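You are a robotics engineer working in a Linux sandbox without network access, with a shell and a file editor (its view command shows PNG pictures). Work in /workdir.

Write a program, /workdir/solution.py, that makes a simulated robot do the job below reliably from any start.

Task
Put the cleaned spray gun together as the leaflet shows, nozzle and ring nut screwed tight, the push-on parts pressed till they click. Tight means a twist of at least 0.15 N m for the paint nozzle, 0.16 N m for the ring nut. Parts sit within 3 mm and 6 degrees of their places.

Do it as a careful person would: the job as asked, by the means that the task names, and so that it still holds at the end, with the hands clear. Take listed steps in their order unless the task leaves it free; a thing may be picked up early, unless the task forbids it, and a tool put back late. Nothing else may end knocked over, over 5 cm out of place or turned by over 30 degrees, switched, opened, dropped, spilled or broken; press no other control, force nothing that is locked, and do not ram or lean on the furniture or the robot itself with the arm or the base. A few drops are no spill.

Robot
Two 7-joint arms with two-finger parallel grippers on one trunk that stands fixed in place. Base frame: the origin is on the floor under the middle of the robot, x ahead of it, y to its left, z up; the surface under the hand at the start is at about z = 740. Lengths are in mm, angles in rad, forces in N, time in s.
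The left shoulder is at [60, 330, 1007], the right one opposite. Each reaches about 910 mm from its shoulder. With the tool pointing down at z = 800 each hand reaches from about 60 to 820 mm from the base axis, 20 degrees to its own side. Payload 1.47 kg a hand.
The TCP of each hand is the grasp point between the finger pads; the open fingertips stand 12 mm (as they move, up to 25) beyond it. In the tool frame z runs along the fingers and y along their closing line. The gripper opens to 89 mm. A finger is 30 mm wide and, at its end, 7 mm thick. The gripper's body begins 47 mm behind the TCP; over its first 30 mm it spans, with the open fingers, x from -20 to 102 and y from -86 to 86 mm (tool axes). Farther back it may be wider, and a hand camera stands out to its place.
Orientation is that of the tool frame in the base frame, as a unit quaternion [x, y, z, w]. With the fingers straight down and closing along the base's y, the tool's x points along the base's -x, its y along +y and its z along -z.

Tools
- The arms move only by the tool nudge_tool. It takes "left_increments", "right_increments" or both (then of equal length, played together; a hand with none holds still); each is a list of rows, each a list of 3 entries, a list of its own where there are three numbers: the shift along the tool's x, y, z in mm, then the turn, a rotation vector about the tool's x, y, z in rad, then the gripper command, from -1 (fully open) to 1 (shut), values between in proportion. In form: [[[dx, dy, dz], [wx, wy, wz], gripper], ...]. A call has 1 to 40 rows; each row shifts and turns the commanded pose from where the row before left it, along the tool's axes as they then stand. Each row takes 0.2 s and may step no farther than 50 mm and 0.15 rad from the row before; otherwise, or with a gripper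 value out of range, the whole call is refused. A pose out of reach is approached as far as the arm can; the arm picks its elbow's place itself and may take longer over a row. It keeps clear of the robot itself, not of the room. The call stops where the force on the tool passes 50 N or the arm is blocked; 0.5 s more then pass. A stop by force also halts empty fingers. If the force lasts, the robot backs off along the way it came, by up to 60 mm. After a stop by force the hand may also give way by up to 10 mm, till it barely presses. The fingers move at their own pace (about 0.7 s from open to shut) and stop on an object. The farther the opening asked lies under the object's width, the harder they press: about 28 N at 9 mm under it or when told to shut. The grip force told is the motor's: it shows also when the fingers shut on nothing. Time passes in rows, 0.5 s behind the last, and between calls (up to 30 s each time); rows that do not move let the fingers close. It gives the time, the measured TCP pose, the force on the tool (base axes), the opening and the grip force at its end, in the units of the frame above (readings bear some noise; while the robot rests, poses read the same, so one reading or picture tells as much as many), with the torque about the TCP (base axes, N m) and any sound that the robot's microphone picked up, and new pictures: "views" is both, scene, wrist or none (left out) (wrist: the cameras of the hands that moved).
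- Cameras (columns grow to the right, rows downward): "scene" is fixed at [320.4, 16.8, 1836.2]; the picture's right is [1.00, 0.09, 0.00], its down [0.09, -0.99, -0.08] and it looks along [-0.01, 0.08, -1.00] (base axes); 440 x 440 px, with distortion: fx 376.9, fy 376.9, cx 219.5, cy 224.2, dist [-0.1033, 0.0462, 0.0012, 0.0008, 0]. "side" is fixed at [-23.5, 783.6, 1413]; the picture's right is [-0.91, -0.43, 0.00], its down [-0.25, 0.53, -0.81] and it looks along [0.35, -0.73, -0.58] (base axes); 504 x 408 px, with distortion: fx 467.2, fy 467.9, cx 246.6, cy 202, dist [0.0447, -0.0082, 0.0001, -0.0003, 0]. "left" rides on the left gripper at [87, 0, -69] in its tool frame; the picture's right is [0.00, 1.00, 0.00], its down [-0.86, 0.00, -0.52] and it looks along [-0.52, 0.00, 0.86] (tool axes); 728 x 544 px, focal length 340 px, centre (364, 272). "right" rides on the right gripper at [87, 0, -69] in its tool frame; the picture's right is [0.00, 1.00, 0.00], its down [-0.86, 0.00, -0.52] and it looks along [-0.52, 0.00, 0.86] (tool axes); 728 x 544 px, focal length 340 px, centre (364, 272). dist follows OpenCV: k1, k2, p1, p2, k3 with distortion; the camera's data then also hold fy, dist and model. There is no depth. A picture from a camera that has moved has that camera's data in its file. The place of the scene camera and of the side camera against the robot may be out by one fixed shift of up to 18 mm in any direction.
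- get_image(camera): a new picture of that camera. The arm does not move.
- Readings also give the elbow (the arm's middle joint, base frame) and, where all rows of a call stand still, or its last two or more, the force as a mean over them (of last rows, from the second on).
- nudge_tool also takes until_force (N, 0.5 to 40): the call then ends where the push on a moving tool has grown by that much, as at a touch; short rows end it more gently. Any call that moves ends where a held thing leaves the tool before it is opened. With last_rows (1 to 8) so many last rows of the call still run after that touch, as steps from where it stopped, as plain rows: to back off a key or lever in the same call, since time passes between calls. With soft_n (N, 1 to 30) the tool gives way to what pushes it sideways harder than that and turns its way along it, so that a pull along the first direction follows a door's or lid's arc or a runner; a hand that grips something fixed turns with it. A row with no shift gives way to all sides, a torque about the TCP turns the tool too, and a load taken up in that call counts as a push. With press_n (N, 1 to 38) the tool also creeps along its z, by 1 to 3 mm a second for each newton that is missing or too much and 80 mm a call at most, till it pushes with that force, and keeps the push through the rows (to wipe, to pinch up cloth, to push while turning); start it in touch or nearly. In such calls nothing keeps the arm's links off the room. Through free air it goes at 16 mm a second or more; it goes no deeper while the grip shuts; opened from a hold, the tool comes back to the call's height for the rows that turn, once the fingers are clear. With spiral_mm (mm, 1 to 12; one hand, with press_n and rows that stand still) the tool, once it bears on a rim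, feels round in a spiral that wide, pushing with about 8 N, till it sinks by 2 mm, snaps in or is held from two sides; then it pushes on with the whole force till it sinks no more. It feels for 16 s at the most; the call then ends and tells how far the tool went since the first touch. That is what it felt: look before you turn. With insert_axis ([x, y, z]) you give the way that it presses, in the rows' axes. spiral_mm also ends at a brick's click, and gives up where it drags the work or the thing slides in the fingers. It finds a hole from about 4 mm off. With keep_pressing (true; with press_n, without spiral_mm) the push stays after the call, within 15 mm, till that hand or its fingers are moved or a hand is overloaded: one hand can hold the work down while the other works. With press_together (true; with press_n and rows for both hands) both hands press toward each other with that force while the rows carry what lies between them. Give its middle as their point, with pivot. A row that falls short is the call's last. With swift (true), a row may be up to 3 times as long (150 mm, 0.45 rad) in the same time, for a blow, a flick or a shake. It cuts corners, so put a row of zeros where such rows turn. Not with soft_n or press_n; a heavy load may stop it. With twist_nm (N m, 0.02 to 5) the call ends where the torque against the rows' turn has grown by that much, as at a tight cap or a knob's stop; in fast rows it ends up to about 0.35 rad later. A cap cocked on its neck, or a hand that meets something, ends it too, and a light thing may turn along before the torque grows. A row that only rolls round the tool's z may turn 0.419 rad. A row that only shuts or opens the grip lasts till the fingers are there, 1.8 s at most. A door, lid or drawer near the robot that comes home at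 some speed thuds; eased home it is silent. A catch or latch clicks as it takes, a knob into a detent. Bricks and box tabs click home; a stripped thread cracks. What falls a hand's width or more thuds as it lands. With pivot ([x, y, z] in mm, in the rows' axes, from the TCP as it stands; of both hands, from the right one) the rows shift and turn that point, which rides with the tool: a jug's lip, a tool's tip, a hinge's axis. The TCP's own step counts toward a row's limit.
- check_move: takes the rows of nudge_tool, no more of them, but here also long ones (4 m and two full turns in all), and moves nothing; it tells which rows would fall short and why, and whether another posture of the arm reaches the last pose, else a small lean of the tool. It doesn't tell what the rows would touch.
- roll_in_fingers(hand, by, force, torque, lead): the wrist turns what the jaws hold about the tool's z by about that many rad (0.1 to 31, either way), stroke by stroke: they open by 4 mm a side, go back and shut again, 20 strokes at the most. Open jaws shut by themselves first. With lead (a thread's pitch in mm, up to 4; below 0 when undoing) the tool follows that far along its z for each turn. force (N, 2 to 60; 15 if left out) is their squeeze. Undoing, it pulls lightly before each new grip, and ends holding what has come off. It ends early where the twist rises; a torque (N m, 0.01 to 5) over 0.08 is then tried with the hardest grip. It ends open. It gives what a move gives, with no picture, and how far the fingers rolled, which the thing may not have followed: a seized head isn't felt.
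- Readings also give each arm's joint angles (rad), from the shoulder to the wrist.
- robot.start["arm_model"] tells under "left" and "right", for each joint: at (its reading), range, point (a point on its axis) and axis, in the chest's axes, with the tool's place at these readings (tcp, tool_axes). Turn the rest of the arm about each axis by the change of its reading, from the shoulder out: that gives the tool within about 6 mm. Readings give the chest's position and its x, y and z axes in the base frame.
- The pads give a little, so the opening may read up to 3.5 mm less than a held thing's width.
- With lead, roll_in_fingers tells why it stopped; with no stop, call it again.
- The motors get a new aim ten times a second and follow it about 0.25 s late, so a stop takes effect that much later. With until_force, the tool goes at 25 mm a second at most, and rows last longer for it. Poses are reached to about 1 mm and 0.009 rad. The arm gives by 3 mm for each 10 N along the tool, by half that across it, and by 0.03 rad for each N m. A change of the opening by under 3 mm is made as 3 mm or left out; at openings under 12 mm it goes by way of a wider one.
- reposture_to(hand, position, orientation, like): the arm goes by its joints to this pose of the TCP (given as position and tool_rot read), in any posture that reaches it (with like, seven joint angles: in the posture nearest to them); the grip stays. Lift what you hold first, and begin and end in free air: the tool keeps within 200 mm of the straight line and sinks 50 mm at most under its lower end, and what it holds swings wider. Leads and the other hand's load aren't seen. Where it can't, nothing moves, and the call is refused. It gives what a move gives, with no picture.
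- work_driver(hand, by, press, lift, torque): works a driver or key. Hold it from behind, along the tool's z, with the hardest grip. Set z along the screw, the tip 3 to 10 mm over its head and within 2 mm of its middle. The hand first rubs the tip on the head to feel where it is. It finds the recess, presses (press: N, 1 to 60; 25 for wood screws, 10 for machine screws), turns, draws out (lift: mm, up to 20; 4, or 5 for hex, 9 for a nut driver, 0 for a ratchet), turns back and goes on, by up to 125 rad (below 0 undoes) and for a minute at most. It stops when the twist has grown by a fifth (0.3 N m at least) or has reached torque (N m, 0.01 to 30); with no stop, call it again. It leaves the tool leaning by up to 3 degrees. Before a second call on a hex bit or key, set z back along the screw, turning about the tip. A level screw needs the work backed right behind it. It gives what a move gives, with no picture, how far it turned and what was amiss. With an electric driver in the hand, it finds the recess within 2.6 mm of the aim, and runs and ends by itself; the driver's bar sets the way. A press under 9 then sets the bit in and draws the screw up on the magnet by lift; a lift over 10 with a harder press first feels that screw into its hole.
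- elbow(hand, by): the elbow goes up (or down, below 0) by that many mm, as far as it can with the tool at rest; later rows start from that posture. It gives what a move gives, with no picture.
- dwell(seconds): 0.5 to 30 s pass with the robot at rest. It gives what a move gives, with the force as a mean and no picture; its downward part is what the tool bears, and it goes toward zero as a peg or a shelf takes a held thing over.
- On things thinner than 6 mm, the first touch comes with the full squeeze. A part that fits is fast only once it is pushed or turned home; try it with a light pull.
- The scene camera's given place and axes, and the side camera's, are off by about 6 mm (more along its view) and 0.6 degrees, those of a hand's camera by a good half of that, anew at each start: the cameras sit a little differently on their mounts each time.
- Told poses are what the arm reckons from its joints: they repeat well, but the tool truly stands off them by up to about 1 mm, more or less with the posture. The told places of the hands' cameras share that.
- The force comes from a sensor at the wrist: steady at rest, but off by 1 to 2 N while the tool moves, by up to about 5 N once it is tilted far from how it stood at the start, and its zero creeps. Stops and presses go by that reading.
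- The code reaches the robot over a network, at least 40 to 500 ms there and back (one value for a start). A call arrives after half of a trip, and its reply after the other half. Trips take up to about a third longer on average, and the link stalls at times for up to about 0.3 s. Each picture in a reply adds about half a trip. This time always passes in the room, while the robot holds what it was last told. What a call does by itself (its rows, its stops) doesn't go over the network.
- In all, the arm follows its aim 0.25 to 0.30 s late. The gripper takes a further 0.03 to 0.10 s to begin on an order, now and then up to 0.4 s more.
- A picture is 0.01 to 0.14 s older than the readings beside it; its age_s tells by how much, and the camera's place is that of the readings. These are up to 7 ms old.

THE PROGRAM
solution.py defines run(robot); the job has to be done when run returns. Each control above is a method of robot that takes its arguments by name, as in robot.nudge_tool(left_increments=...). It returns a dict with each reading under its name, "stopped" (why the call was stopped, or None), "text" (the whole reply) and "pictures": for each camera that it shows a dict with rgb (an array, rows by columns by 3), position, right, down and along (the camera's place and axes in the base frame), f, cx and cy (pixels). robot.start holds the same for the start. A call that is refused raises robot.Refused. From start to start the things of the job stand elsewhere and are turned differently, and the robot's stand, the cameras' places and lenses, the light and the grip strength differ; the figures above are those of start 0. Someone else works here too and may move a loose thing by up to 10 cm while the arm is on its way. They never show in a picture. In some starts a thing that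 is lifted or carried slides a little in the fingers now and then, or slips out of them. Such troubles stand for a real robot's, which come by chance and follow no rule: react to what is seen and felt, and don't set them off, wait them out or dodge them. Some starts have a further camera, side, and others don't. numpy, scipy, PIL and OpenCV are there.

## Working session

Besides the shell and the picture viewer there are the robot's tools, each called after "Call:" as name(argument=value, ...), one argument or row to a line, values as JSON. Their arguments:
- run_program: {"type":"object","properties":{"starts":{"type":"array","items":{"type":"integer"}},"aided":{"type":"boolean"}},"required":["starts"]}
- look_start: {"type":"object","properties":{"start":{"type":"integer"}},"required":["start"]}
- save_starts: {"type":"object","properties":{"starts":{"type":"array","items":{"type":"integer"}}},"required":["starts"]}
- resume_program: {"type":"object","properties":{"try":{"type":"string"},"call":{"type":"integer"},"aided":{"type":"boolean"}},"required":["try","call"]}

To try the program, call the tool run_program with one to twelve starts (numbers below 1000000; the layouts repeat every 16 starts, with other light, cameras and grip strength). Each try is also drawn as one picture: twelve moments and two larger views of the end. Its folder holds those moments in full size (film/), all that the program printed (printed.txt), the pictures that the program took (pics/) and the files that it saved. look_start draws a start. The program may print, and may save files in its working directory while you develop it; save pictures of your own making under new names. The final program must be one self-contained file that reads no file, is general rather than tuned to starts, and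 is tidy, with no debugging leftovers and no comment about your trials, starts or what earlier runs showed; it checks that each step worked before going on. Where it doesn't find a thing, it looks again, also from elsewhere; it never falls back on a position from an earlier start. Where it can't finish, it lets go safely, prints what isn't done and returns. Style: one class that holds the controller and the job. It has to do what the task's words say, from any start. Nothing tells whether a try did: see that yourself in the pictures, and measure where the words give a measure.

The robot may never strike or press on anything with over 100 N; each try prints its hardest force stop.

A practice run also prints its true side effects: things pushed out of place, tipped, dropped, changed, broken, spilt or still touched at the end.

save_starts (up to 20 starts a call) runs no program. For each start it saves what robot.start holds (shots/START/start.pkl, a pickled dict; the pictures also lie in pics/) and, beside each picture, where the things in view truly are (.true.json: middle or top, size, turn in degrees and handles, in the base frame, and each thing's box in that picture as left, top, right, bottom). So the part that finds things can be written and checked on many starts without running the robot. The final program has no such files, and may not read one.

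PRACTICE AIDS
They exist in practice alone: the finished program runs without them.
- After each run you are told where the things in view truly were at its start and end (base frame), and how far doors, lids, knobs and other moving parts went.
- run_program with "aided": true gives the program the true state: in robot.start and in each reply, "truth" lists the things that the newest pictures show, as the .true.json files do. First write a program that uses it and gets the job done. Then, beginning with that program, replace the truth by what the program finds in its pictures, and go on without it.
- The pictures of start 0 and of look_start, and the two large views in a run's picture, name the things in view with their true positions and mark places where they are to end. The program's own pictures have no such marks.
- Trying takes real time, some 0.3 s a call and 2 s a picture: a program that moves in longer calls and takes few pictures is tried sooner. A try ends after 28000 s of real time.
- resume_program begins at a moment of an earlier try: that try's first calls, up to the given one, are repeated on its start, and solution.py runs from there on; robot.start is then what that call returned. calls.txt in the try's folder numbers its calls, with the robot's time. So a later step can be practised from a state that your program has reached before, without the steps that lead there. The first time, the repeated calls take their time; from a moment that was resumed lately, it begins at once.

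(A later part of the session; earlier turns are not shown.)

```bash
cd /workdir; cat src/a_geometry.py src/b_models.py
```

```text
import heapq
from contextlib import suppress
from functools import lru_cache
from itertools import combinations, islice, product
from typing import NamedTuple

import cv2
import numpy as np
from scipy.ndimage import gaussian_filter, maximum_filter
from scipy.optimize import least_squares
from scipy.spatial.transform import Rotation

inv = np.linalg.inv
norm = np.linalg.norm
radians = np.radians
UP = np.array([0.0, 0.0, 1.0])
HANDS = ("left", "right")
OPEN = 88.8
HOVER = 60.0        # how far short of a grasp the hand stops to look
RETREAT = 45.0      # how far it draws back from a part
HIGH = 970.0        # a height of the TCP at which it clears the gun
LOOKING = 0.54      # the lean at which its camera looks straight down
STEPS = 24          # the most that one part is given


# ---------------------------------------------------------------- poses

def frame(position=(0, 0, 0), turn=(0, 0, 0)):
    """A 4 x 4 pose from a position and a rotation vector."""
    pose = np.eye(4)
    pose[:3, :3] = Rotation.from_rotvec(np.array(turn, float)).as_matrix()
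    pose[:3, 3] = position
    return pose


def apply(pose, points):
    return np.asarray(points, float) @ pose[:3, :3].T + pose[:3, 3]


def turn_of(pose):
    return Rotation.from_matrix(pose[:3, :3]).as_rotvec()


def shifted(pose, by):
    return frame(by) @ pose


def backed(tool, by):
    return tool @ frame((0, 0, -by))


def raised(pose, height):
    return shifted(pose, max(height - pose[2, 3], 0) * UP)


def circle(count):
    """Level directions all round."""
    a = np.linspace(0, 2 * np.pi, count, endpoint=False)
    return np.stack([np.cos(a), np.sin(a), 0 * a], 1)


def wrap(angle, period=2 * np.pi):
    return (angle + period / 2) % period - period / 2


def angle_between(a, b):
    return np.arctan2(norm(np.cross(a, b)), np.dot(a, b))


def swing(a, b):
    """The shortest rotation vector that takes direction a to direction b."""
    axis = np.cross(a, b)
    if norm(axis) < 1e-9:
        return np.array([angle_between(a, b), 0.0, 0.0])
    return axis / norm(axis) * angle_between(a, b)


def onto(pose, goal):
    """The smallest motion that puts a pose's origin and z axis on those of the goal."""
    return frame(goal[:3, 3], swing(pose[:3, 2], goal[:3, 2])) @ frame(-pose[:3, 3])


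def pointing_down(position, azimuth, lean=0.0):
    """A tool pose with the camera on the side of the azimuth; a positive lean raises the camera."""
    return frame(position, (0, 0, azimuth)) @ frame(turn=(np.pi, 0, 0)) @ frame(turn=(0, lean, 0))


def lean_and_azimuth(tool):
    lean = swing(-UP, tool[:3, 2])
    side = (frame(turn=-lean) @ tool)[:3, 0]
    return lean, np.arctan2(side[1], side[0])


# ---------------------------------------------------------------- solids
# A shape is a list of solids, each (kind, pose, figures).

def turned(*profile, at=np.eye(4)):
    """A solid of revolution; its (radius, height) corners run out along the foot and up the outside."""
    return "turned", at, np.array(profile, float)


def block(low, high, at=np.eye(4)):
    return "block", at, np.sort(np.array([low, high], float), 0)


def rod(radius, low, high, at=np.eye(4)):
    return turned((0, low), (radius, low), (radius, high), (0, high), at=at)


def placed(shape, pose):
    return [(kind, pose @ at, figures) for kind, at, figures in shape]


def turned_edges(profile, eye, step):
    """Corner circles and side contours: points, tangents, outward offsets and whether they bound the view."""
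    runs = np.roll(profile, -1, 0) - profile
    normals = np.stack([runs[:, 1], -runs[:, 0]], 1) / norm(runs, axis=1)[:, None]
    for (r, z), run, normal, before in zip(profile, runs, normals, np.roll(normals, 1, 0)):
        if r > 0:
            radial = circle(int(2 * np.pi * r / step) + 4)
            points = r * radial + z * UP
            faces = [n[0] * radial + n[1] * UP for n in (normal, before)]
            facing = [((eye - points) * face).sum(1) for face in faces]
            yield points, np.cross(UP, radial), faces[0] + faces[1], facing[0] * facing[1] < 0
        count = int(norm(run) / step)
        if run[1] > 0 and count:
            grazing = (r - normal[1] * (eye[2] - z) / normal[0]) / max(norm(eye[:2]), 1e-6)
            for side in (-1, 1) if abs(grazing) < 1 else ():
                a = np.arctan2(eye[1], eye[0]) + side * np.arccos(grazing)
                plane = np.array([[np.cos(a), np.sin(a), 0], UP])
                along = (np.arange(count)[:, None] + 0.5) / count
                yield (((r, z) + along * run) @ plane, np.tile(run @ plane / norm(run), (count, 1)),
                       np.tile(normal @ plane, (count, 1)), np.ones(count, bool))


def block_edges(corners, eye, step):
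    axes = np.eye(3)
    for i, j, k in ((0, 1, 2), (1, 2, 0), (2, 0, 1)):
        count = int(np.ptp(corners[:, i]) / step)
        for a, b in ((0, 0), (0, 1), (1, 0), (1, 1)):
            points = np.outer(np.linspace(*corners[:, i], count + 2)[1:-1], axes[i])
            points += corners[a, j] * axes[j] + corners[b, k] * axes[k]
            faces = (2 * a - 1) * axes[j], (2 * b - 1) * axes[k]
            yield (points, np.tile(axes[i], (count, 1)), np.tile(faces[0] + faces[1], (count, 1)),
                   ((eye - points) @ faces[0]) * ((eye - points) @ faces[1]) < 0)


def hidden(shape, points, eye):
    """Which of the points the shape hides from the eye."""
    hit = np.zeros(len(points), bool)
    for kind, at, figures in shape:
        start = (points - at[:3, 3]) @ at[:3, :3]
        ray = (eye - points) @ at[:3, :3]
        with np.errstate(all="ignore"):
            t = (bounds(kind, figures)[:, None] - start) / ray
            enter, leave = t.min(0).max(1), t.max(0).min(1)
            boxed = (leave > np.maximum(enter, 0)) & (enter < 1)
            if kind == "block" or not boxed.any():
                hit |= boxed
                continue
            a, b, c = [(p[:, :2] * q[:, :2]).sum(1) for p, q in ((ray, ray), (ray, start), (start, start))]
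            for (r0, z0), (r1, z1) in zip(figures, np.roll(figures, -1, 0)):
                if z0 == z1:
                    t = (z0 - start[:, 2]) / ray[:, 2]
                    radius = np.sqrt(a * t * t + 2 * b * t + c)
                    hit |= (t > 0) & (t < 1) & ((radius - r0) * (radius - r1) < 0)
                elif r0 or r1:
                    slope = (r1 - r0) / (z1 - z0)
                    u, v = r0 + slope * (start[:, 2] - z0), slope * ray[:, 2]
                    root = np.sqrt((b - u * v) ** 2 - (a - v * v) * (c - u * u))
                    for t in (u * v - b + np.array([-root, root])) / (a - v * v):
                        z = start[:, 2] + t * ray[:, 2]
                        hit |= (t > 0) & (t < 1) & ((z - z0) * (z - z1) < 0)
    return hit


def edges(shape, eye, step):
    """The shape's edges as seen from the eye: points, tangents and whether they are contours."""
    found = []
    for kind, at, figures in shape:
        local_eye = (eye - at[:3, 3]) @ at[:3, :3]
        for points, tangents, outward, contour in (turned_edges if kind == "turned" else block_edges)(
                figures, local_eye, step):
            found.append((apply(at, points), tangents @ at[:3, :3].T, outward @ at[:3, :3].T, contour))
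    points, tangents, outward, contour = map(np.concatenate, zip(*found))
    seen = ~hidden(shape, points + 0.1 * outward, eye)
    return points[seen], tangents[seen], contour[seen]


def bounds(kind, figures):
    if kind == "block":
        return figures
    radius = figures[:, 0].max()
    return np.array([[-radius, -radius, figures[:, 1].min()], [radius, radius, figures[:, 1].max()]])


def packed(shape):
    """A shape as arrays for quick distances: axes, middles, half sizes, roundness and half extents."""
    limits = np.array([bounds(kind, figures) for kind, _, figures in shape])
    poses = np.array([at for _, at, _ in shape])
    axes, halves = poses[:, :3, :3], (limits[:, 1] - limits[:, 0]) / 2
    return (axes, np.einsum("nij,nj->ni", axes, limits.mean(1)) + poses[:, :3, 3], halves,
            [kind == "turned" for kind, _, _ in shape], np.einsum("nij,nj->ni", abs(axes), halves))


def distances(solids, points, limit):
    """How near each point comes to packed solids, up to a limit; turned ones count as full cylinders."""
    axes, middles, halves, rounded, extents = solids
    points = np.ascontiguousarray(points.T)
    low, high = points.min(1) - limit, points.max(1) + limit
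    nearest = np.full(points.shape[1], float(limit))
    for i in np.flatnonzero(((middles + extents > low) & (middles - extents < high)).all(1)):
        gaps = abs(axes[i].T @ (points - middles[i][:, None]))
        if rounded[i]:
            gaps[1] = np.sqrt(gaps[0] ** 2 + gaps[1] ** 2)
        gaps = (gaps - halves[i][:, None])[int(rounded[i]):]
        nearest = np.minimum(nearest, np.sqrt((np.maximum(gaps, 0) ** 2).sum(0)) + np.minimum(gaps.max(0), 0))
    return nearest


def hull(shape, margin=0.0):
    """The shape, grown by a margin, with each turned solid as a stack of full cylinders."""
    solids = []
    for kind, at, figures in shape:
        if kind == "block":
            solids.append(block(figures[0] - margin, figures[1] + margin, at))
        else:
            solids += [rod(max(r0, r1) + margin, z0 - margin, z1 + margin, at)
                       for (r0, z0), (r1, z1) in zip(figures, figures[1:]) if z1 > z0]
    return solids


def surface(shape, step):
    """Points all over the shape's outside."""
    found = []
    for kind, at, figures in shape:
        low, high = bounds(kind, figures)
        axes = [np.linspace(a, b, int(np.ceil((b - a) / step)) + 1) for a, b in zip(low, high)]
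        points = np.stack(np.meshgrid(*axes), -1).reshape(-1, 3)
        points = points[((points == low) | (points == high)).any(1)]
        if kind == "turned":
            points[:, :2] *= (high[0] / np.maximum(norm(points[:, :2], axis=1), high[0]))[:, None]
        found.append(apply(at, points))
    return np.vstack(found)


# ---------------------------------------------------------------- the hand

def fingertip(width):
    """How far the fingertips stand beyond the TCP; they swing on links of 55 mm."""
    return np.sqrt(55.0 ** 2 - (width / 2 - 8.9) ** 2) - 30.0


def fingers(width, margin=0.0):
    """Pads, their backs and the links, in the tool frame."""
    tip, pad = fingertip(width), width / 2
    blocks = [((-15, pad, tip - 46), (15, pad + 8, tip)), ((-13, pad, tip - 46), (13, pad + 15, tip - 9)),
              ((-16, pad - 6, -50), (16, pad + 24, tip - 40)), ((-8, pad, -80), (8, 0.75 * pad + 56, tip - 58))]
    return [block(np.subtract(low, margin), np.add(high, margin), frame(turn=(0, 0, side)))
            for low, high in blocks for side in (0, np.pi)]


MOUNT = frame((86.75, 0, -69.45), (0, -0.5435, 0)) @ frame(turn=(0, 0, np.pi / 2))
HAND = [block((-23, -54, -75), (38, 54, -47)), block((-38, -52, -175), (40, 52, -75)),
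        block((-58, -18, -124), (-30, 18, -79)), block((40, -6, -128), (90, 6, -92)),
        block((-14, -14, -28), (14, 14, 0), frame((87, 0, -69), (0, -0.543, 0))),
        rod(58, -250, -165), rod(125, -300, -195)]


@lru_cache(None)
def hand_points(width):
    """Points on the fingers, their links, the gripper's body and the wrist, each with a margin for its coarseness."""
    return ((surface(fingers(width)[:4], 6), 0), (surface(fingers(width)[4:], 8), 1),
            (surface(HAND[:5], 11), 2), (surface(HAND[5:], 30), 5))


def clearance(solids, tools, width, limit=8.0):
    """How near the hand comes to packed solids at any of the poses, up to a limit."""
    for tool in tools:
        for points, margin in hand_points(round(width)):
            limit = min(limit, distances(solids, apply(tool, points), limit + margin).min() - margin)
            if limit < 0:
                return limit
    return limit


def fingertip_edges(width):
    """Points along the edges of the finger ends, dense enough for the smallest posts."""
    tip = fingertip(width)
    rim = [(x, tip) for x in np.linspace(-15, 15, 16)] + [(x, tip - z) for x in (-15, 15) for z in range(2, 16, 2)]
    return np.array([(x, side * (width / 2 + y), z) for x, z in rim for y in (0, 4, 8) for side in (-1, 1)])


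# ---------------------------------------------------------------- the gun, its bench and its parts
# Gun frame: on the table under the barrel, z up the barrel, y from the grip to the filter housing.

TABLE_HEIGHT = 740.0
CUP_AXIS = frame((0, 0, 100), (np.pi / 2, 0, 0))
GUN = [
    turned((0, 24), (20.6, 24), (20.6, 125), (11, 125), (11, 134.4), (10.4, 135), (7.6, 135), (7.6, 106), (0, 106)),
    turned((0, 47), (17, 47), (17, 75), (14.6, 75), (14.6, 84.2), (13.1, 84.2), (13.1, 48), (0, 48),
           at=frame((0, 60, 0))),
    turned((0, 52.5), (11.9, 52.5), (11.9, 69.8), (4, 69.8), (4, 78.8), (3.1, 79.7), (0, 79.7), at=frame((-56, 0, 0))),
    turned((0, 18), (11, 18), (11, 61.8), (29, 61.8), (32, 65), (32, 71.9), (19.9, 71.9), (19.9, 84), (6.5, 84),
           (5.3, 82.8), (5.3, 70), (0, 70), at=CUP_AXIS),
] + [rod(3.4, 15, 15.5, frame((x, y, 0))) for x in (-33, 33) for y in (-138, 88)]
GUN_REST = [block((-45, -150, 0), (45, 100, 15)), block((-50, -8, 50), (-19, 8, 68)), block((-10, 19, 36), (10, 46, 51)),
            block((-14, -135, 22), (14, -19, 62)), block((-9, -95, 62), (9, -19, 72)),
            block((-7, -154, 35), (7, -135, 49))]
MATS = [block((-185, 115, 0), (120, 320, 6)), block((-180, -335, 0), (95, -205, 6))]
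HOLDERS = [block((-165, 190, 0), (-135, 220, 33)), rod(4, 0, 24, frame((-150, 140, 0))),
           rod(13.5, 0, 15, frame((-150, 280, 0))), block((13, -286.3, 0), (83, -268.3, 26))] + [
    block((x + side * inner, y - half, 0), (x + side * inner + side * 4, y + half, top))
    for x, places, inner, half, top in ((-60, (-235, -305), 5.8, 4, 23), (-144, (-263, -280), 11.4, 2, 24.5))
    for y in places for side in (-1, 1)]
SCREWS = [rod(6, 0, 7, frame((x, y, 0))) for xs, ys in (((-177, 112), (123, 312)), ((-172, 87), (-327, -213)))
          for x in xs for y in ys]
NEIGHBOURS = [block((-180, 455, 0), (85, 545, 8)), block((-3, 462, 0), (73, 538, 75)),
              block((-96, 469, 0), (-34, 531, 37)), block((-164, 481, 0), (-126, 519, 31)),
              block((-190, 595, 0), (90, 900, 20)), block((-190, 685, 0), (90, 900, 200)),
              block((0, 490, 0), (100, 950, 330), frame((140, 0, 0), (0, radians(30), 0))),
              block((200, 490, 0), (350, 950, 100))]
TABLE = [block((-230, -400, -50), (450, 950, 0))]
LEAFLET = [block((0, -210, 0), (3, 210, 302), frame((0, 0, 2), (0, radians(30), 0)))]
LEAFLET_ROOM = [block((-4, -215, 0), (60, 215, 306), frame(turn=(0, radians(30), 0))), block((-5, -215, 0), (198, 215, 3))]


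class Part(NamedTuple):
    """A part stands on z = 0 of its own frame, with the end that goes on first at the bottom."""
    shape: list
    seat: np.ndarray    # its pose in the gun frame
    lead: float         # how far over the seat it is clear of the gun,
    guided: float       # and how far over it it may be let go
    width: float        # the diameter that is gripped,
    zone: tuple         # and the heights between which it has it
    ledge: tuple        # the height that the fingers must stay over, and how far to each side of the axis
    short: float = 0.0  # how far over the seat the fingers meet the gun


PARTS = {
    "fan knob": Part(
        [turned((4.3, 0), (11.9, 0), (11.9, 14.3), (9.6, 16.8), (0, 16.8), (0, 11), (4.3, 11))],
        frame((-56, 0, 70)), lead=10, guided=6, width=23.7, zone=(1, 14), ledge=(2, 4)),
    "air filter": Part(
        [turned((0, 0.3), (11.8, 0.3), (11.8, 3), (11.8, 38.4), (11.8, 41.2), (0, 41.2))],
        frame((0, 60, 50)), lead=35, guided=20, width=23.6, zone=(1, 41), ledge=(29, 10), short=6.5),
    "filter cover": Part(
        [turned((15.3, 0), (18.95, 0), (18.95, 18.65), (17, 20.7), (0, 20.7), (0, 18), (15.3, 18))],
        frame((0, 60, 76)), lead=16, guided=5.5, width=37.9, zone=(1, 18), ledge=(3, 4)),
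    "valve spring": Part(
        [turned((4.7, 0), (6.05, 0), (6.05, 35.6), (4.7, 35.6))],
        frame((0, 0, 105)), lead=30, guided=18, width=12.6, zone=(0, 36), ledge=(24, 10), short=7.5),
    "valve stem": Part(
        [turned((0, 0), (2.5, 0), (3.45, 1), (3.45, 24.2), (6.5, 24.2), (6.5, 32.7), (2.4, 32.7), (2.4, 49), (0, 51))],
        frame((0, 0, 117)), lead=24, guided=15, width=12.8, zone=(24, 33), ledge=(24, 2)),
    "nozzle seal": Part(
        [turned((11.55, 0.9), (12.25, 0.2), (15.25, 0.2), (15.95, 0.9), (15.95, 3.05), (15.25, 3.75), (12.25, 3.75),
                (11.55, 3.05))],
        frame((0, 0, 125)), lead=10, guided=7, width=31, zone=(0.5, 3.5), ledge=(-3, 14), short=3),
    "paint nozzle": Part(
        [turned((11.7, 0), (14.9, 0), (14.9, 13.8), (11.3, 20.3), (10.6, 24.3), (5, 30.3), (5, 40.3), (2.9, 42.2),
                (0, 42.2), (0, 9), (11.7, 9))],
        frame((0, 0, 129)), lead=40, guided=5.8, width=29.4, zone=(0.5, 13.5), ledge=(-5, 14), short=3),
    "air baffle": Part(
        [turned((16.9, 0), (20.35, 0), (20.35, 11.8), (16.9, 11.8))],
        frame((0, 0, 125)), lead=46, guided=10, width=40.9, zone=(0.5, 11.5), ledge=(1.5, 5)),
    "air cap": Part(
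        [turned((16, 0), (20.4, 0), (20.4, 3.9), (17.6, 3.9), (17.6, 29.9), (6, 29.9), (6, 26), (16, 26)),
         block((9.4, -3.75, 29.9), (16.2, 3.75, 41.4)), block((-16.2, -3.75, 29.9), (-9.4, 3.75, 41.4))],
        frame((0, 0, 137), (0, 0, np.pi / 2)), lead=34, guided=5, width=35.3, zone=(5, 29), ledge=(10, 11)),
    "ring nut": Part(
        [turned((22, 0), (26.65, 0), (26.65, 28.5), (18.35, 28.5), (18.35, 25), (22, 25))],
        frame((0, 0, 116.5)), lead=63, guided=9, width=53.4, zone=(1, 25), ledge=(6, 4), short=6),
    "cup gasket": Part(
        [turned((20.8, 0.4), (28.95, 0.4), (28.95, 4.6), (20.8, 4.6))],
        CUP_AXIS @ frame((0, 0, 72)), lead=12, guided=9.2, width=4.2, zone=(0.5, 4.5), ledge=(-4.5, 14), short=7.5),
    "suction tube": Part(
        [turned((3, 0.4), (5.05, 0.4), (5.05, 13.1), (5.05, 16.8), (5.05, 99.6), (3, 99.6))],
        CUP_AXIS @ frame((0, 0, 72)), lead=12, guided=6, width=10.1, zone=(28, 58), ledge=(25, 30)),
    "tube strainer": Part(
        [turned((6.5, 0), (9.5, 0), (10.5, 1), (10.5, 12.5), (10.5, 24.1), (6.5, 28.1), (0, 28.1), (0, 12), (5.5, 12),
                (5.5, 1))],
        CUP_AXIS @ frame((0, 0, 160)), lead=12, guided=6, width=21, zone=(1, 24), ledge=(-20, 4)),
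}
SEAL, CAP, GASKET, TUBE, STRAINER = "nozzle seal", "air cap", "cup gasket", "suction tube", "tube strainer"
# The opening with which the fingers bear on each part that is pressed home.
PUSH_ON = {"fan knob": 0, "filter cover": 0, SEAL: 24.5, GASKET: 46, "suction tube": 0, "tube strainer": 0}
PITCH = {"paint nozzle": 1.0, "ring nut": 2.0}
TIGHT = 0.22
SQUASHED = 16.5     # the seal's width in a firm grip
PINCH = frame((0, 2.5, fingertip(4.2) + 25), (np.pi / 2, 0, 0))    # the gasket, held by its two faces
WALL = frame((0, 24.9, 1.8), (np.pi, 0, 0))     # where the fingers' corners take it when it lies flat
SLACK = ("air filter", "valve spring", "valve stem")      # these have play in their seats
REVERSIBLE = ("air filter", "valve spring", SEAL, "air baffle", GASKET)
DARK_BAND = {"suction tube": 15.0, "tube strainer": 6.0}    # its height; it tells the part's two ends apart
IN_HOLDER = {"nozzle seal": frame((-150, 280, 15)), "cup gasket": frame((48, -274.8, 35), (np.pi / 2, 0, 0)),
             "suction tube": frame((-60, -220, 22.5), (np.pi / 2, 0, 0)),
             "tube strainer": frame((-144, -260, 24), (np.pi / 2, 0, 0))}
# Ranges of hue, saturation, brightness against the table's, and contrast to the surroundings.
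GREY = (-60, 300), (0, 0.35), (0, 9), (0.25, 9)
PALE = (-60, 300), (0, 0.35), (0.45, 9), (0, 9)
BRASS = (27, 58), (0.66, 1), (0.25, 9), (0, 9)
TINTS = {"fan knob": ((7, 29), (0.62, 1), (0.5, 9), (0, 9)), "filter cover": ((172, 198), (0.28, 1), (0.1, 9), (0, 9)),
         "nozzle seal": ((-12, 8), (0.58, 1), (0.3, 9), (0, 9)), "air baffle": ((210, 236), (0.42, 1), (0.1, 9), (0, 9)),
         "ring nut": ((-60, 300), (0, 0.4), (0, 0.55), (0, 9)), "cup gasket": ((100, 145), (0.4, 1), (0.1, 9), (0, 9)),
         "tube strainer": ((242, 280), (0.22, 1), (0.15, 9), (0, 9)), "paint nozzle": BRASS, "air cap": BRASS,
         "air filter": GREY, "valve spring": GREY, "valve stem": GREY, "suction tube": GREY}


def length_of(name):
    return max(bounds(kind, figures)[1, 2] for kind, _, figures in PARTS[name].shape)


def radius_of(name):
    return norm(skin(name)[:, :2], axis=1).max()


def leeway_of(name):
    """How far over its seat a part may stand before it is made fast."""
    if name in PITCH:
        return PARTS[name].guided - 1
    return PARTS[name].guided + 3 * (name == GASKET) if name in PUSH_ON else 2.5


def middle_of(name, pose):
    return apply(pose, length_of(name) / 2 * UP)


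def is_seated(name, pose, leeway):
    """Whether a pose in the frame of the seat is on it, or no more than the leeway over it."""
    x, y, height = middle_of(name, pose) - length_of(name) / 2 * UP
    tilt = np.degrees(angle_between(pose[:3, 2], UP))
    yaw = np.degrees(wrap(np.arctan2(pose[1, 0], pose[0, 0]), np.pi))
    allowed = 16 if name in (SEAL, GASKET) and leeway > 3 else 8 if name in SLACK else 5
    return -2.5 < height < leeway and np.hypot(x, y) < 2.5 and tilt < allowed and (name != CAP or abs(yaw) < 4.5)


def reversed_pose(name, pose):
    return pose @ frame(length_of(name) * UP, (np.pi, 0, 0))


@lru_cache(None)
def skin(name):
    """Points all over a part."""
    found = []
    for solid in PARTS[name].shape:
        if solid[0] == "block":
            found.append(surface([solid], 4))
            continue
        for corner, following in zip(solid[2], np.roll(solid[2], -1, 0)):
            rings = np.linspace(corner, following, int(norm(following - corner) / 4) + 1, endpoint=False)
            found += [r * circle(48) + z * UP for r, z in rings if r > 0]
    return np.vstack(found)


def lowered(name, pose, floor):
    """A part's pose, let down onto a packed floor."""
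    for _ in range(3):
        pose = shifted(pose, -distances(floor, apply(pose, skin(name)), 30).min() * UP)
    return pose


def overhang(name, pose, floor):
    """How far a part's middle is beyond all its points of contact with a packed floor, and which way."""
    points = apply(pose, skin(name))
    gaps = distances(floor, points, 30)
    ways = circle(24)
    reach = ((points - middle_of(name, pose))[gaps < gaps.min() + 1.0] @ ways.T).max(0)
    return -reach.min(), ways[reach.argmin()]


def rests(name, pose, floor):
    return overhang(name, pose, floor)[0] < 1 + 0.22 * length_of(name) * (abs(pose[2, 2]) < 0.7)


def tipped(name, pose, floor):
    """The pose that a part comes to by tipping over the edge that it stands on."""
    way = overhang(name, pose, floor)[1]
    for _ in range(14):
        middle = middle_of(name, pose)
        pose = lowered(name, frame(middle, 0.05 * np.cross(UP, way)) @ shifted(pose, -middle), floor)
        points = apply(pose, skin(name))
        if (distances(floor, points[(points - middle) @ way > 4.5], 2) < 0.5).any():
            break
    return pose
```

```bash
cd /workdir; cat src/c_vision.py src/d_grasps.py
```

```text
# ---------------------------------------------------------------- pictures
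# A view is a dict: the picture, the camera's pose, and what may hide things in it.

def told_pose(picture):
    axes = np.array([picture["right"], picture["down"], picture["along"]]).T
    return frame(picture["position"], Rotation.from_matrix(axes).as_rotvec())


def make_view(picture, offset, mount, correction, width):
    rgb = np.asarray(picture["rgb"], np.float32)
    soft = cv2.GaussianBlur(rgb, (0, 0), 1.0)
    gx, gy = cv2.Sobel(soft, -1, 1, 0) / 8, cv2.Sobel(soft, -1, 0, 1) / 8
    power = (gx * gx + gy * gy).sum(2)
    floor = 0.1 + 2 * np.sqrt(np.percentile(power, 25)) + 0.02 * norm(cv2.GaussianBlur(rgb, (0, 0), 2), axis=2)
    lines = np.dstack([(gx * gx - gy * gy).sum(2), 2 * (gx * gy).sum(2)]) / (np.sqrt(power) + floor)[..., None] ** 2
    told = shifted(told_pose(picture), offset)
    tool = told @ inv(mount)
    return dict(rgb=cv2.GaussianBlur(rgb, (0, 0), 0.6), lines=np.float32(lines), floor=np.float32(floor),
                told=told, pose=told @ correction, tool=tool, fingers=placed(fingers(width, 0.7), tool),
                f=picture["f"], centre=np.array([picture["cx"], picture["cy"]]) - 0.5)


def project(view, points):
    """Pixels and depths of points."""
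    local = (points - view["pose"][:3, 3]) @ view["pose"][:3, :3]
    return local[..., :2] / np.maximum(local[..., 2:], 1.0) * view["f"] + view["centre"], local[..., 2]


def sample(image, pixels):
    flat = pixels.reshape(-1, pixels.shape[-2], 2).astype(np.float32)
    values = cv2.remap(image, flat[..., 0], flat[..., 1], cv2.INTER_LINEAR, borderMode=cv2.BORDER_CONSTANT)
    return values.reshape(pixels.shape[:-1] + image.shape[2:])


def in_sight(view, points, cover=(), border=5):
    pixels, depth = project(view, points)
    size = np.array(view["rgb"].shape[1::-1])
    inside = (pixels > border).all(1) & (pixels < size - border).all(1) & (depth > 20)
    inside[inside] = ~hidden(view["fingers"] + list(cover), points[inside], view["pose"][:3, 3])
    return inside


def outline(view, shape, cover=(), spacing=2.5):
    """The visible edges of a placed shape: points, pixels, normals in the picture and weights."""
    eye = view["pose"][:3, 3]
    points, tangents, contour = edges(shape, eye, spacing * norm(shape[0][1][:3, 3] - eye) / view["f"])
    keep = in_sight(view, points, cover)
    points, tangents, contour = points[keep], tangents[keep], contour[keep]
    pixels, depth = project(view, points)
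    along = (project(view, points + 0.1 * tangents)[0] - pixels) * (10 * depth / view["f"])[:, None]
    length = np.maximum(norm(along, axis=1), 1e-9)
    normals = np.stack([along[:, 1], -along[:, 0]], 1) / length[:, None]
    return points, pixels, normals, np.minimum(length, 1) * np.where(contour, 1.0, 0.4)


def agreement(view, pixels, normals, weights):
    """How well the picture's edges run along the given ones, from -1 to 1."""
    wanted = np.stack([normals[:, 0] ** 2 - normals[:, 1] ** 2, 2 * normals[:, 0] * normals[:, 1]], 1)
    return (sample(view["lines"], pixels) * wanted).sum(-1) @ weights / (weights.sum() + 2)


def best_shift(view, pixels, normals, weights, reach):
    """The shift of an outline, in pixels, that suits the picture best, and the agreement there."""
    steps = np.arange(-reach, reach + 1, 1.0 if reach < 12 else 1.5)
    shifts = np.stack(np.meshgrid(steps, steps), -1).reshape(-1, 2)
    scores = agreement(view, pixels + shifts[:, None], normals, weights)
    return shifts[scores.argmax()], scores.max()


def nearest_edges(view, pixels, normals, reach):
    """For each outline pixel, the offset of the picture's edge along its normal and how clear that edge is."""
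    offsets = np.arange(-reach - 1, reach + 1.01, 0.25)
    across = pixels[:, None] + offsets[:, None] * normals[:, None]
    along = normals[:, None, ::-1] * (1, -1)
    colours = sum(sample(view["rgb"], across + k * along) for k in (-1, 0, 1)) / 3
    slope = norm(colours[:, 6:] - colours[:, :-6], axis=2)
    before, here, after, offsets = slope[:, :-2], slope[:, 1:-1], slope[:, 2:], offsets[4:-4]
    merit = ((here > before) & (here >= after)) * np.sqrt(here) * np.exp(-0.5 * (offsets / (0.6 * reach)) ** 2)
    best = np.arange(len(pixels)), merit.argmax(1)
    bend = np.minimum(before[best] - 2 * here[best] + after[best], -1e-6)
    offset = offsets[best[1]] + 0.25 * np.clip(0.5 * (before[best] - after[best]) / bend, -1, 1)
    return offset, np.clip(here[best] / sample(view["floor"], pixels) / 5 - 0.25, 0, 1) * (merit[best] > 0)


def fit(shape, pose, views, leeway, cover=(), reaches=(4, 3, 2, 1.5, 1.5), axes=np.eye(3), expected=None):
    """Move a shape's pose till its edges lie on those in the views.

    leeway: how far, along and about the axes, the pose may plausibly lie from the expected one (mm, rad).
    """
    expected = pose if expected is None else expected
    middle = np.mean([apply(at, bounds(kind, figures).mean(0)) for kind, at, figures in shape[:1]], 0)
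    stiffness = 1 / np.array(leeway, float) ** 2
    for reach in reaches:
        centre = apply(pose, middle)
        rows, misses, weights = [], [], []
        for view in views:
            points, pixels, normals, weight = outline(view, placed(shape, pose), cover)
            if len(points) < 8:
                continue
            offset, clearness = nearest_edges(view, pixels, normals, reach)
            camera = view["pose"][:3, :3]
            depth = project(view, points)[1][:, None]
            pull = (view["f"] * normals @ camera[:, :2].T
                    - np.outer(((pixels - view["centre"]) * normals).sum(1), camera[:, 2])) / depth
            rows.append(np.hstack([pull @ axes, np.cross(points - centre, pull) @ axes]))
            misses.append(offset)
            weights.append(weight * clearness)
        if not rows:
            break
        rows, misses, weights = np.vstack(rows), np.concatenate(misses), np.concatenate(weights)
        gone = np.concatenate([(centre - apply(expected, middle)) @ axes, turn_of(pose @ inv(expected)) @ axes])
        change = np.zeros(6)
        for _ in range(5):
            trust = weights / (1 + ((misses - rows @ change) / (0.3 * reach)) ** 2) / (0.5 + 0.5 * reach)
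            change = np.linalg.solve(rows.T @ (rows * trust[:, None]) + np.diag(stiffness),
                                     rows.T @ (trust * misses) - stiffness * gone)
        pose = frame(centre + axes @ change[:3], axes @ change[3:]) @ shifted(pose, -centre)
    return pose


def support(shape, pose, views, cover=()):
    """The agreement of a placed shape with the views, and how much outline that rests on."""
    total = amount = 0.0
    for view in views:
        _, pixels, normals, weights = outline(view, placed(shape, pose), cover)
        if len(pixels):
            total += agreement(view, pixels, normals, weights) * weights.sum()
            amount += weights.sum()
    return total / max(amount, 1e-9), amount


def slide(shape, pose, view, reach, plane=UP, cover=()):
    """Slide a shape, square to a direction, to where its outline suits the view best."""
    points, pixels, normals, weights = outline(view, placed(shape, pose), cover, 4.0)
    if len(points) < 6:
        return pose, -1.0
    shift, score = best_shift(view, pixels, normals, weights, reach)
    centre, eye = points.mean(0), view["pose"][:3, 3]
    ray = view["pose"][:3, :3] @ np.append((project(view, centre)[0] + shift - view["centre"]) / view["f"], 1)
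    return shifted(pose, eye + ray * ((centre - eye) @ plane) / (ray @ plane) - centre), score


def stand_on_table(shape, guesses, view):
    """The pose on the table, near one of the guesses, that suits a view from above best, and its support."""
    fits = []
    for pose, _ in sorted((slide(shape, guess, view, 30) for guess in guesses), key=lambda item: -item[1])[:4]:
        pose = slide(shape, pose, view, 8)[0]
        pose = fit(shape, pose, [view], (20, 20, 3, 0.01, 0.01, 0.3), reaches=(6, 6, 4, 3, 2))
        fits.append((pose, support(shape, pose, [view])[0]))
    return max(fits, key=lambda item: item[1], default=(None, 0.0))


def sweep(shape, pose, views, reach, cover=()):
    """Slide a shape along the table to where its outline suits all the views best."""
    steps = np.arange(-reach, reach + 0.1, 1.25)
    offsets = np.stack(np.meshgrid(steps, steps, 0), -1).reshape(-1, 3)
    total, amount = np.zeros(len(offsets)), 1e-9
    for view in views:
        points, pixels, normals, weights = outline(view, placed(shape, pose), cover, 4.0)
        if len(points):
            shifts = project(view, points.mean(0) + offsets)[0] - project(view, points.mean(0))[0]
            total += agreement(view, pixels + shifts[:, None], normals, weights) * weights.sum()
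            amount += weights.sum()
    return shifted(pose, offsets[total.argmax()]), total.max() / amount


def onto_level(view, pixels, height):
    """Where the rays through the pixels meet a level plane."""
    rays = np.concatenate([(pixels - view["centre"]) / view["f"], np.ones(np.shape(pixels)[:-1] + (1,))], -1)
    rays, eye = rays @ view["pose"][:3, :3].T, view["pose"][:3, 3]
    return eye + rays * (height - eye[2]) / np.minimum(rays[..., 2:], -1e-3)


def tints(view, grey):
    """The picture as hue, saturation, brightness and contrast, against the table's grey."""
    hue, saturation, brightness = cv2.split(cv2.cvtColor(view["rgb"] / grey, cv2.COLOR_RGB2HSV))
    pale = brightness * (saturation < 0.25)
    detail = cv2.morphologyEx(brightness, cv2.MORPH_TOPHAT, np.ones((15, 15))) * (pale > 0.6)
    contrast = cv2.dilate(np.maximum(detail, pale - 1.1), np.ones((3, 3)))
    return np.dstack([(hue + 60) % 360 - 60, saturation, brightness, contrast])


def tinted(view, tint, pixels):
    """Which of the pixels have a colour."""
    low, high = np.transpose(tint)
    columns, rows = np.clip(np.round(pixels).astype(int), 0, np.array(view["rgb"].shape[1::-1]) - 1).T
    values = view["tints"][rows, columns]
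    return ((values >= low) & (values <= high)).all(1)


def overlap(name, pose, views, cover):
    """How well a part's silhouette coincides with the patch of its colour, from 0 to 1."""
    shape, both, either = placed(PARTS[name].shape, pose), 0, 1
    for view in views:
        corners, eye = project(view, apply(pose, skin(name)))[0], view["pose"][:3, 3]
        spans = [np.linspace(low - 8, high + 8, 30) for low, high in zip(corners.min(0), corners.max(0))]
        pixels = np.stack(np.meshgrid(*spans), -1).reshape(-1, 2)
        pixels = pixels[in_sight(view, onto_level(view, pixels, middle_of(name, pose)[2]), cover)]
        inside, coloured = hidden(shape, onto_level(view, pixels, TABLE_HEIGHT - 5), eye), tinted(view, TINTS[name], pixels)
        both, either = both + (inside & coloured).sum(), either + (inside | coloured).sum()
    return both / either


def colour_share(name, pose, views, cover):
    """How much of a part that is in sight has its colour, from 0 to 1."""
    points, tint = apply(pose, skin(name))[::3], PALE if TINTS[name] is GREY else TINTS[name]
    found = [tinted(view, tint, project(view, points[in_sight(view, points, cover)])[0]) for view in views]
    return sum(map(np.sum, found)) / (sum(map(len, found)) + 1)


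def askew(name, seat, views):
    """The poses, tilted over its seat, that put most of a part on its colour."""
    middle = frame(length_of(name) / 2 * UP)
    points, found = skin(name)[::len(skin(name)) // 70], []
    for tilt, slope in product(radians(np.arange(7, 64, 7)), circle(24)):
        pose = seat @ middle @ frame(turn=tilt * np.cross(UP, slope)) @ inv(middle)
        offsets = [aside * slope + up * UP for aside in (-4, -2, 0, 2, 4, 6) for up in range(2, 32, 2)] @ seat[:3, :3].T
        moved = (apply(pose, points) + offsets[:, None]).reshape(-1, 3)
        shares = sum(tinted(view, TINTS[name], project(view, moved)[0]).reshape(len(offsets), -1).mean(1) for view in views)
        found.append((shares.max(), shifted(pose, offsets[shares.argmax()])))
    return [pose for _, pose in sorted(found, key=lambda item: -item[0])[:5]]


def horns_found(pose, views):
    """The air cap's pose, turned about its axis to where the views show its horns."""
    return max(spun(pose, 10)[:18], key=lambda turned_pose: support(PARTS[CAP].shape[1:], turned_pose, views)[0])


def right_way_round(name, pose, views):
    """The pose, reversed if the part's dark band is at the other end."""
    if name not in DARK_BAND:
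        return pose
    poses = pose, reversed_pose(name, pose)
    bands = np.array([apply(way, DARK_BAND[name] * UP) for way in poses])
    shade = np.zeros(2)
    for view in views:
        if in_sight(view, bands).all():
            sight = view["pose"][:3, 3] - bands
            sight -= np.outer(sight @ pose[:3, 2], pose[:3, 2])
            facing = bands + sight / norm(sight, axis=1)[:, None] * PARTS[name].width / 2
            shade += sample(view["rgb"], project(view, facing)[0])[:, 1]
    return poses[shade.argmin()]


def teal_spots(view):
    """The places on the table under the two largest patches of the gun's colour."""
    red, green, blue = view["rgb"].transpose(2, 0, 1)
    teal = ((green > 1.4 * red + 8) & (blue > 1.3 * red + 8) & (green > 0.75 * blue)).astype(np.uint8)
    _, _, stats, centres = cv2.connectedComponentsWithStats(cv2.dilate(teal, np.ones((5, 5), np.uint8)))
    largest = 1 + np.argsort(-stats[1:, cv2.CC_STAT_AREA])[:2]
    return onto_level(view, centres[largest], TABLE_HEIGHT + 70) - 70 * UP


def peaks(shares, blur, span, least):
    """Flat indices of the highest peaks in an array that reach a share of the very highest."""
    shares = gaussian_filter(shares, blur, mode="mirror")
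    found = np.flatnonzero((shares == maximum_filter(shares, span)) & (shares > max(0.004, least * shares.max())))
    return found[np.argsort(-shares.ravel()[found])[:8]]


def hand_eye(sightings, gun):
    """The camera's correction and the gun's pose that best explain (told camera, gun as seen) pairs."""
    middle = frame((0, 0, 110))

    def misses(x):
        errors = [inv(gun @ frame(x[6:9], x[9:]) @ middle) @ told @ frame(x[:3], x[3:6]) @ seen @ middle
                  for told, seen in sightings]
        return np.concatenate([np.append(error[:3, 3], 120 * turn_of(error)) for error in errors]
                              + [0.05 * x[:3], 20 * x[3:6]])

    x = least_squares(misses, np.zeros(12), loss="soft_l1", f_scale=0.3, x_scale=([1] * 3 + [0.01] * 3) * 2).x
    found = gun @ frame(x[6:9], x[9:]) @ middle
    return frame(x[:3], x[3:6]), frame(found[:3, 3], turn_of(found) * UP) @ inv(middle)


# ---------------------------------------------------------------- ways for a part to lie and to be held

@lru_cache(None)
def attitudes(name):
    """Poses about its middle in which a part may lie: on either end, propped on an edge, or on its side."""
    ends = [0] if name in REVERSIBLE else [0, np.pi]
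    turns = [frame(turn=tilt) @ frame(turn=(end, 0, 0)) for end in ends
             for tilt in ((0, 0, 0), (0.3, 0, 0), (-0.3, 0, 0), (0, 0.3, 0), (0, -0.3, 0))]
    step = 7.5 if name == TUBE else 15
    dips = {"paint nozzle": (0, 0.45), "valve stem": (-0.15, 0.2)}.get(name, (0,))
    turns += [frame(turn=yaw * UP) @ frame(turn=(np.pi / 2 + dip, 0, 0))
              for yaw in radians(np.arange(0, 180 * len(ends), step)) for dip in dips]
    return [turn @ frame(-length_of(name) / 2 * UP) for turn in turns]


@lru_cache(None)
def holds(name, slant):
    """Poses of a part in the tool frame, its axis slanted towards the camera, firmest first.

    Gives the poses, their firmness (1 is full) and whether the fingers stay over the part's ledge.
    """
    if name == GASKET:
        pose = frame((-15, 0, fingertip(8)), (0, -radians(slant), 0)) @ inv(WALL) if slant else PINCH
        return pose[None], np.ones(1), np.array([not slant])
    part = PARTS[name]
    sin, cos = np.sin(radians(slant)), np.cos(radians(slant))
    middle = np.mean(part.zone)
    along = np.linspace(*part.zone, 25) - middle
    length = part.zone[1] - part.zone[0]
    across, depth = [grid.reshape(-1, 1) for grid in np.meshgrid(np.arange(-18.0, 19), np.arange(-12, 16.1, 0.5))]
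    inside = np.clip(np.minimum(15 - abs(across + along * sin), depth + along * cos - 0.5), 0, 3) / 3
    firmness = np.minimum(inside.mean(1) * length / min(length, 9), 1)
    offside = abs(((across + along * sin) * inside).sum(1)) / np.maximum(inside.sum(1), 1e-9)
    merit = firmness + 0.1 * inside.mean(1) - 0.002 * offside - 0.0005 * depth[:, 0]
    x, z = np.array([(x, 0) for x in range(-15, 16)] + [(x, z) for x in (-15, 15) for z in range(1, 60)]).T
    heights, sideways = middle + (x - across) * sin + (z - depth) * cos, (x - across) * cos - (z - depth) * sin
    over = ((heights >= part.ledge[0]) | (abs(sideways) > part.ledge[1])).all(1)
    order = [i for i in np.argsort(-merit) if firmness[i] > 0.2]
    poses = np.tile(frame(turn=(0, -radians(slant), 0)) @ frame((0, 0, middle), (np.pi, 0, 0)), (len(order), 1, 1))
    poses[:, 0, 3] += across[order, 0]
    poses[:, 2, 3] += fingertip(part.width) - depth[order, 0]
    return poses, firmness[order], over[order]


def firmest_hold(name, pose, slant, floor, direct):
    """Which of the holds is the firmest that keeps the fingers off the floor and, if direct, off the gun."""
    part = PARTS[name]
    poses, _, over = holds(name, slant)
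    allowed = np.flatnonzero(over | (not direct))
    tips = np.vstack([fingertip_edges(part.width), fingertip_edges(part.width + 10)])
    tools = pose @ inv(poses[allowed])
    while len(allowed):
        gaps = distances(floor, apply(tools[0], tips), 2)
        if gaps.min() > 1.2:
            return allowed[0]
        still = distances(floor, apply(tools[0], tips[gaps.argmin()]) + tools[:, :3, 3] - tools[0, :3, 3], 2) > 1.2
        still[0] = False
        allowed, tools = allowed[still], tools[still]
    return None


def spun(pose, step=15):
    """The pose turned about its own axis in steps, beginning with its y level."""
    level = np.cross(UP, pose[:3, 2]) if abs(pose[2, 2]) < 0.995 else np.array([0.0, 1.0, 0.0])
    first = np.arctan2(-level @ pose[:3, 0], level @ pose[:3, 1])
    return [pose @ frame(turn=(0, 0, first + spin)) for spin in radians(np.arange(0, 360, step))]


def lean_of(tool):
    return np.degrees(angle_between(tool[:3, 2], -UP))


def crowding(room):
    """The cost of passing this near to things."""
    return max(8 - room, 0) ** 2 / 6 if room > 1 else np.inf


def cheapest(options, true_cost):
    """Yield (cost, option) in order of true cost, which is worked out late and is never under the guessed one."""
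    queue = [(guess, index, False, option) for index, (guess, option) in enumerate(options)]
    heapq.heapify(queue)
    while queue:
        cost, index, known, option = heapq.heappop(queue)
        if known:
            yield cost, option
            continue
        extra, option = true_cost(option)
        if extra < np.inf:
            heapq.heappush(queue, (cost + extra, index, True, option))
```

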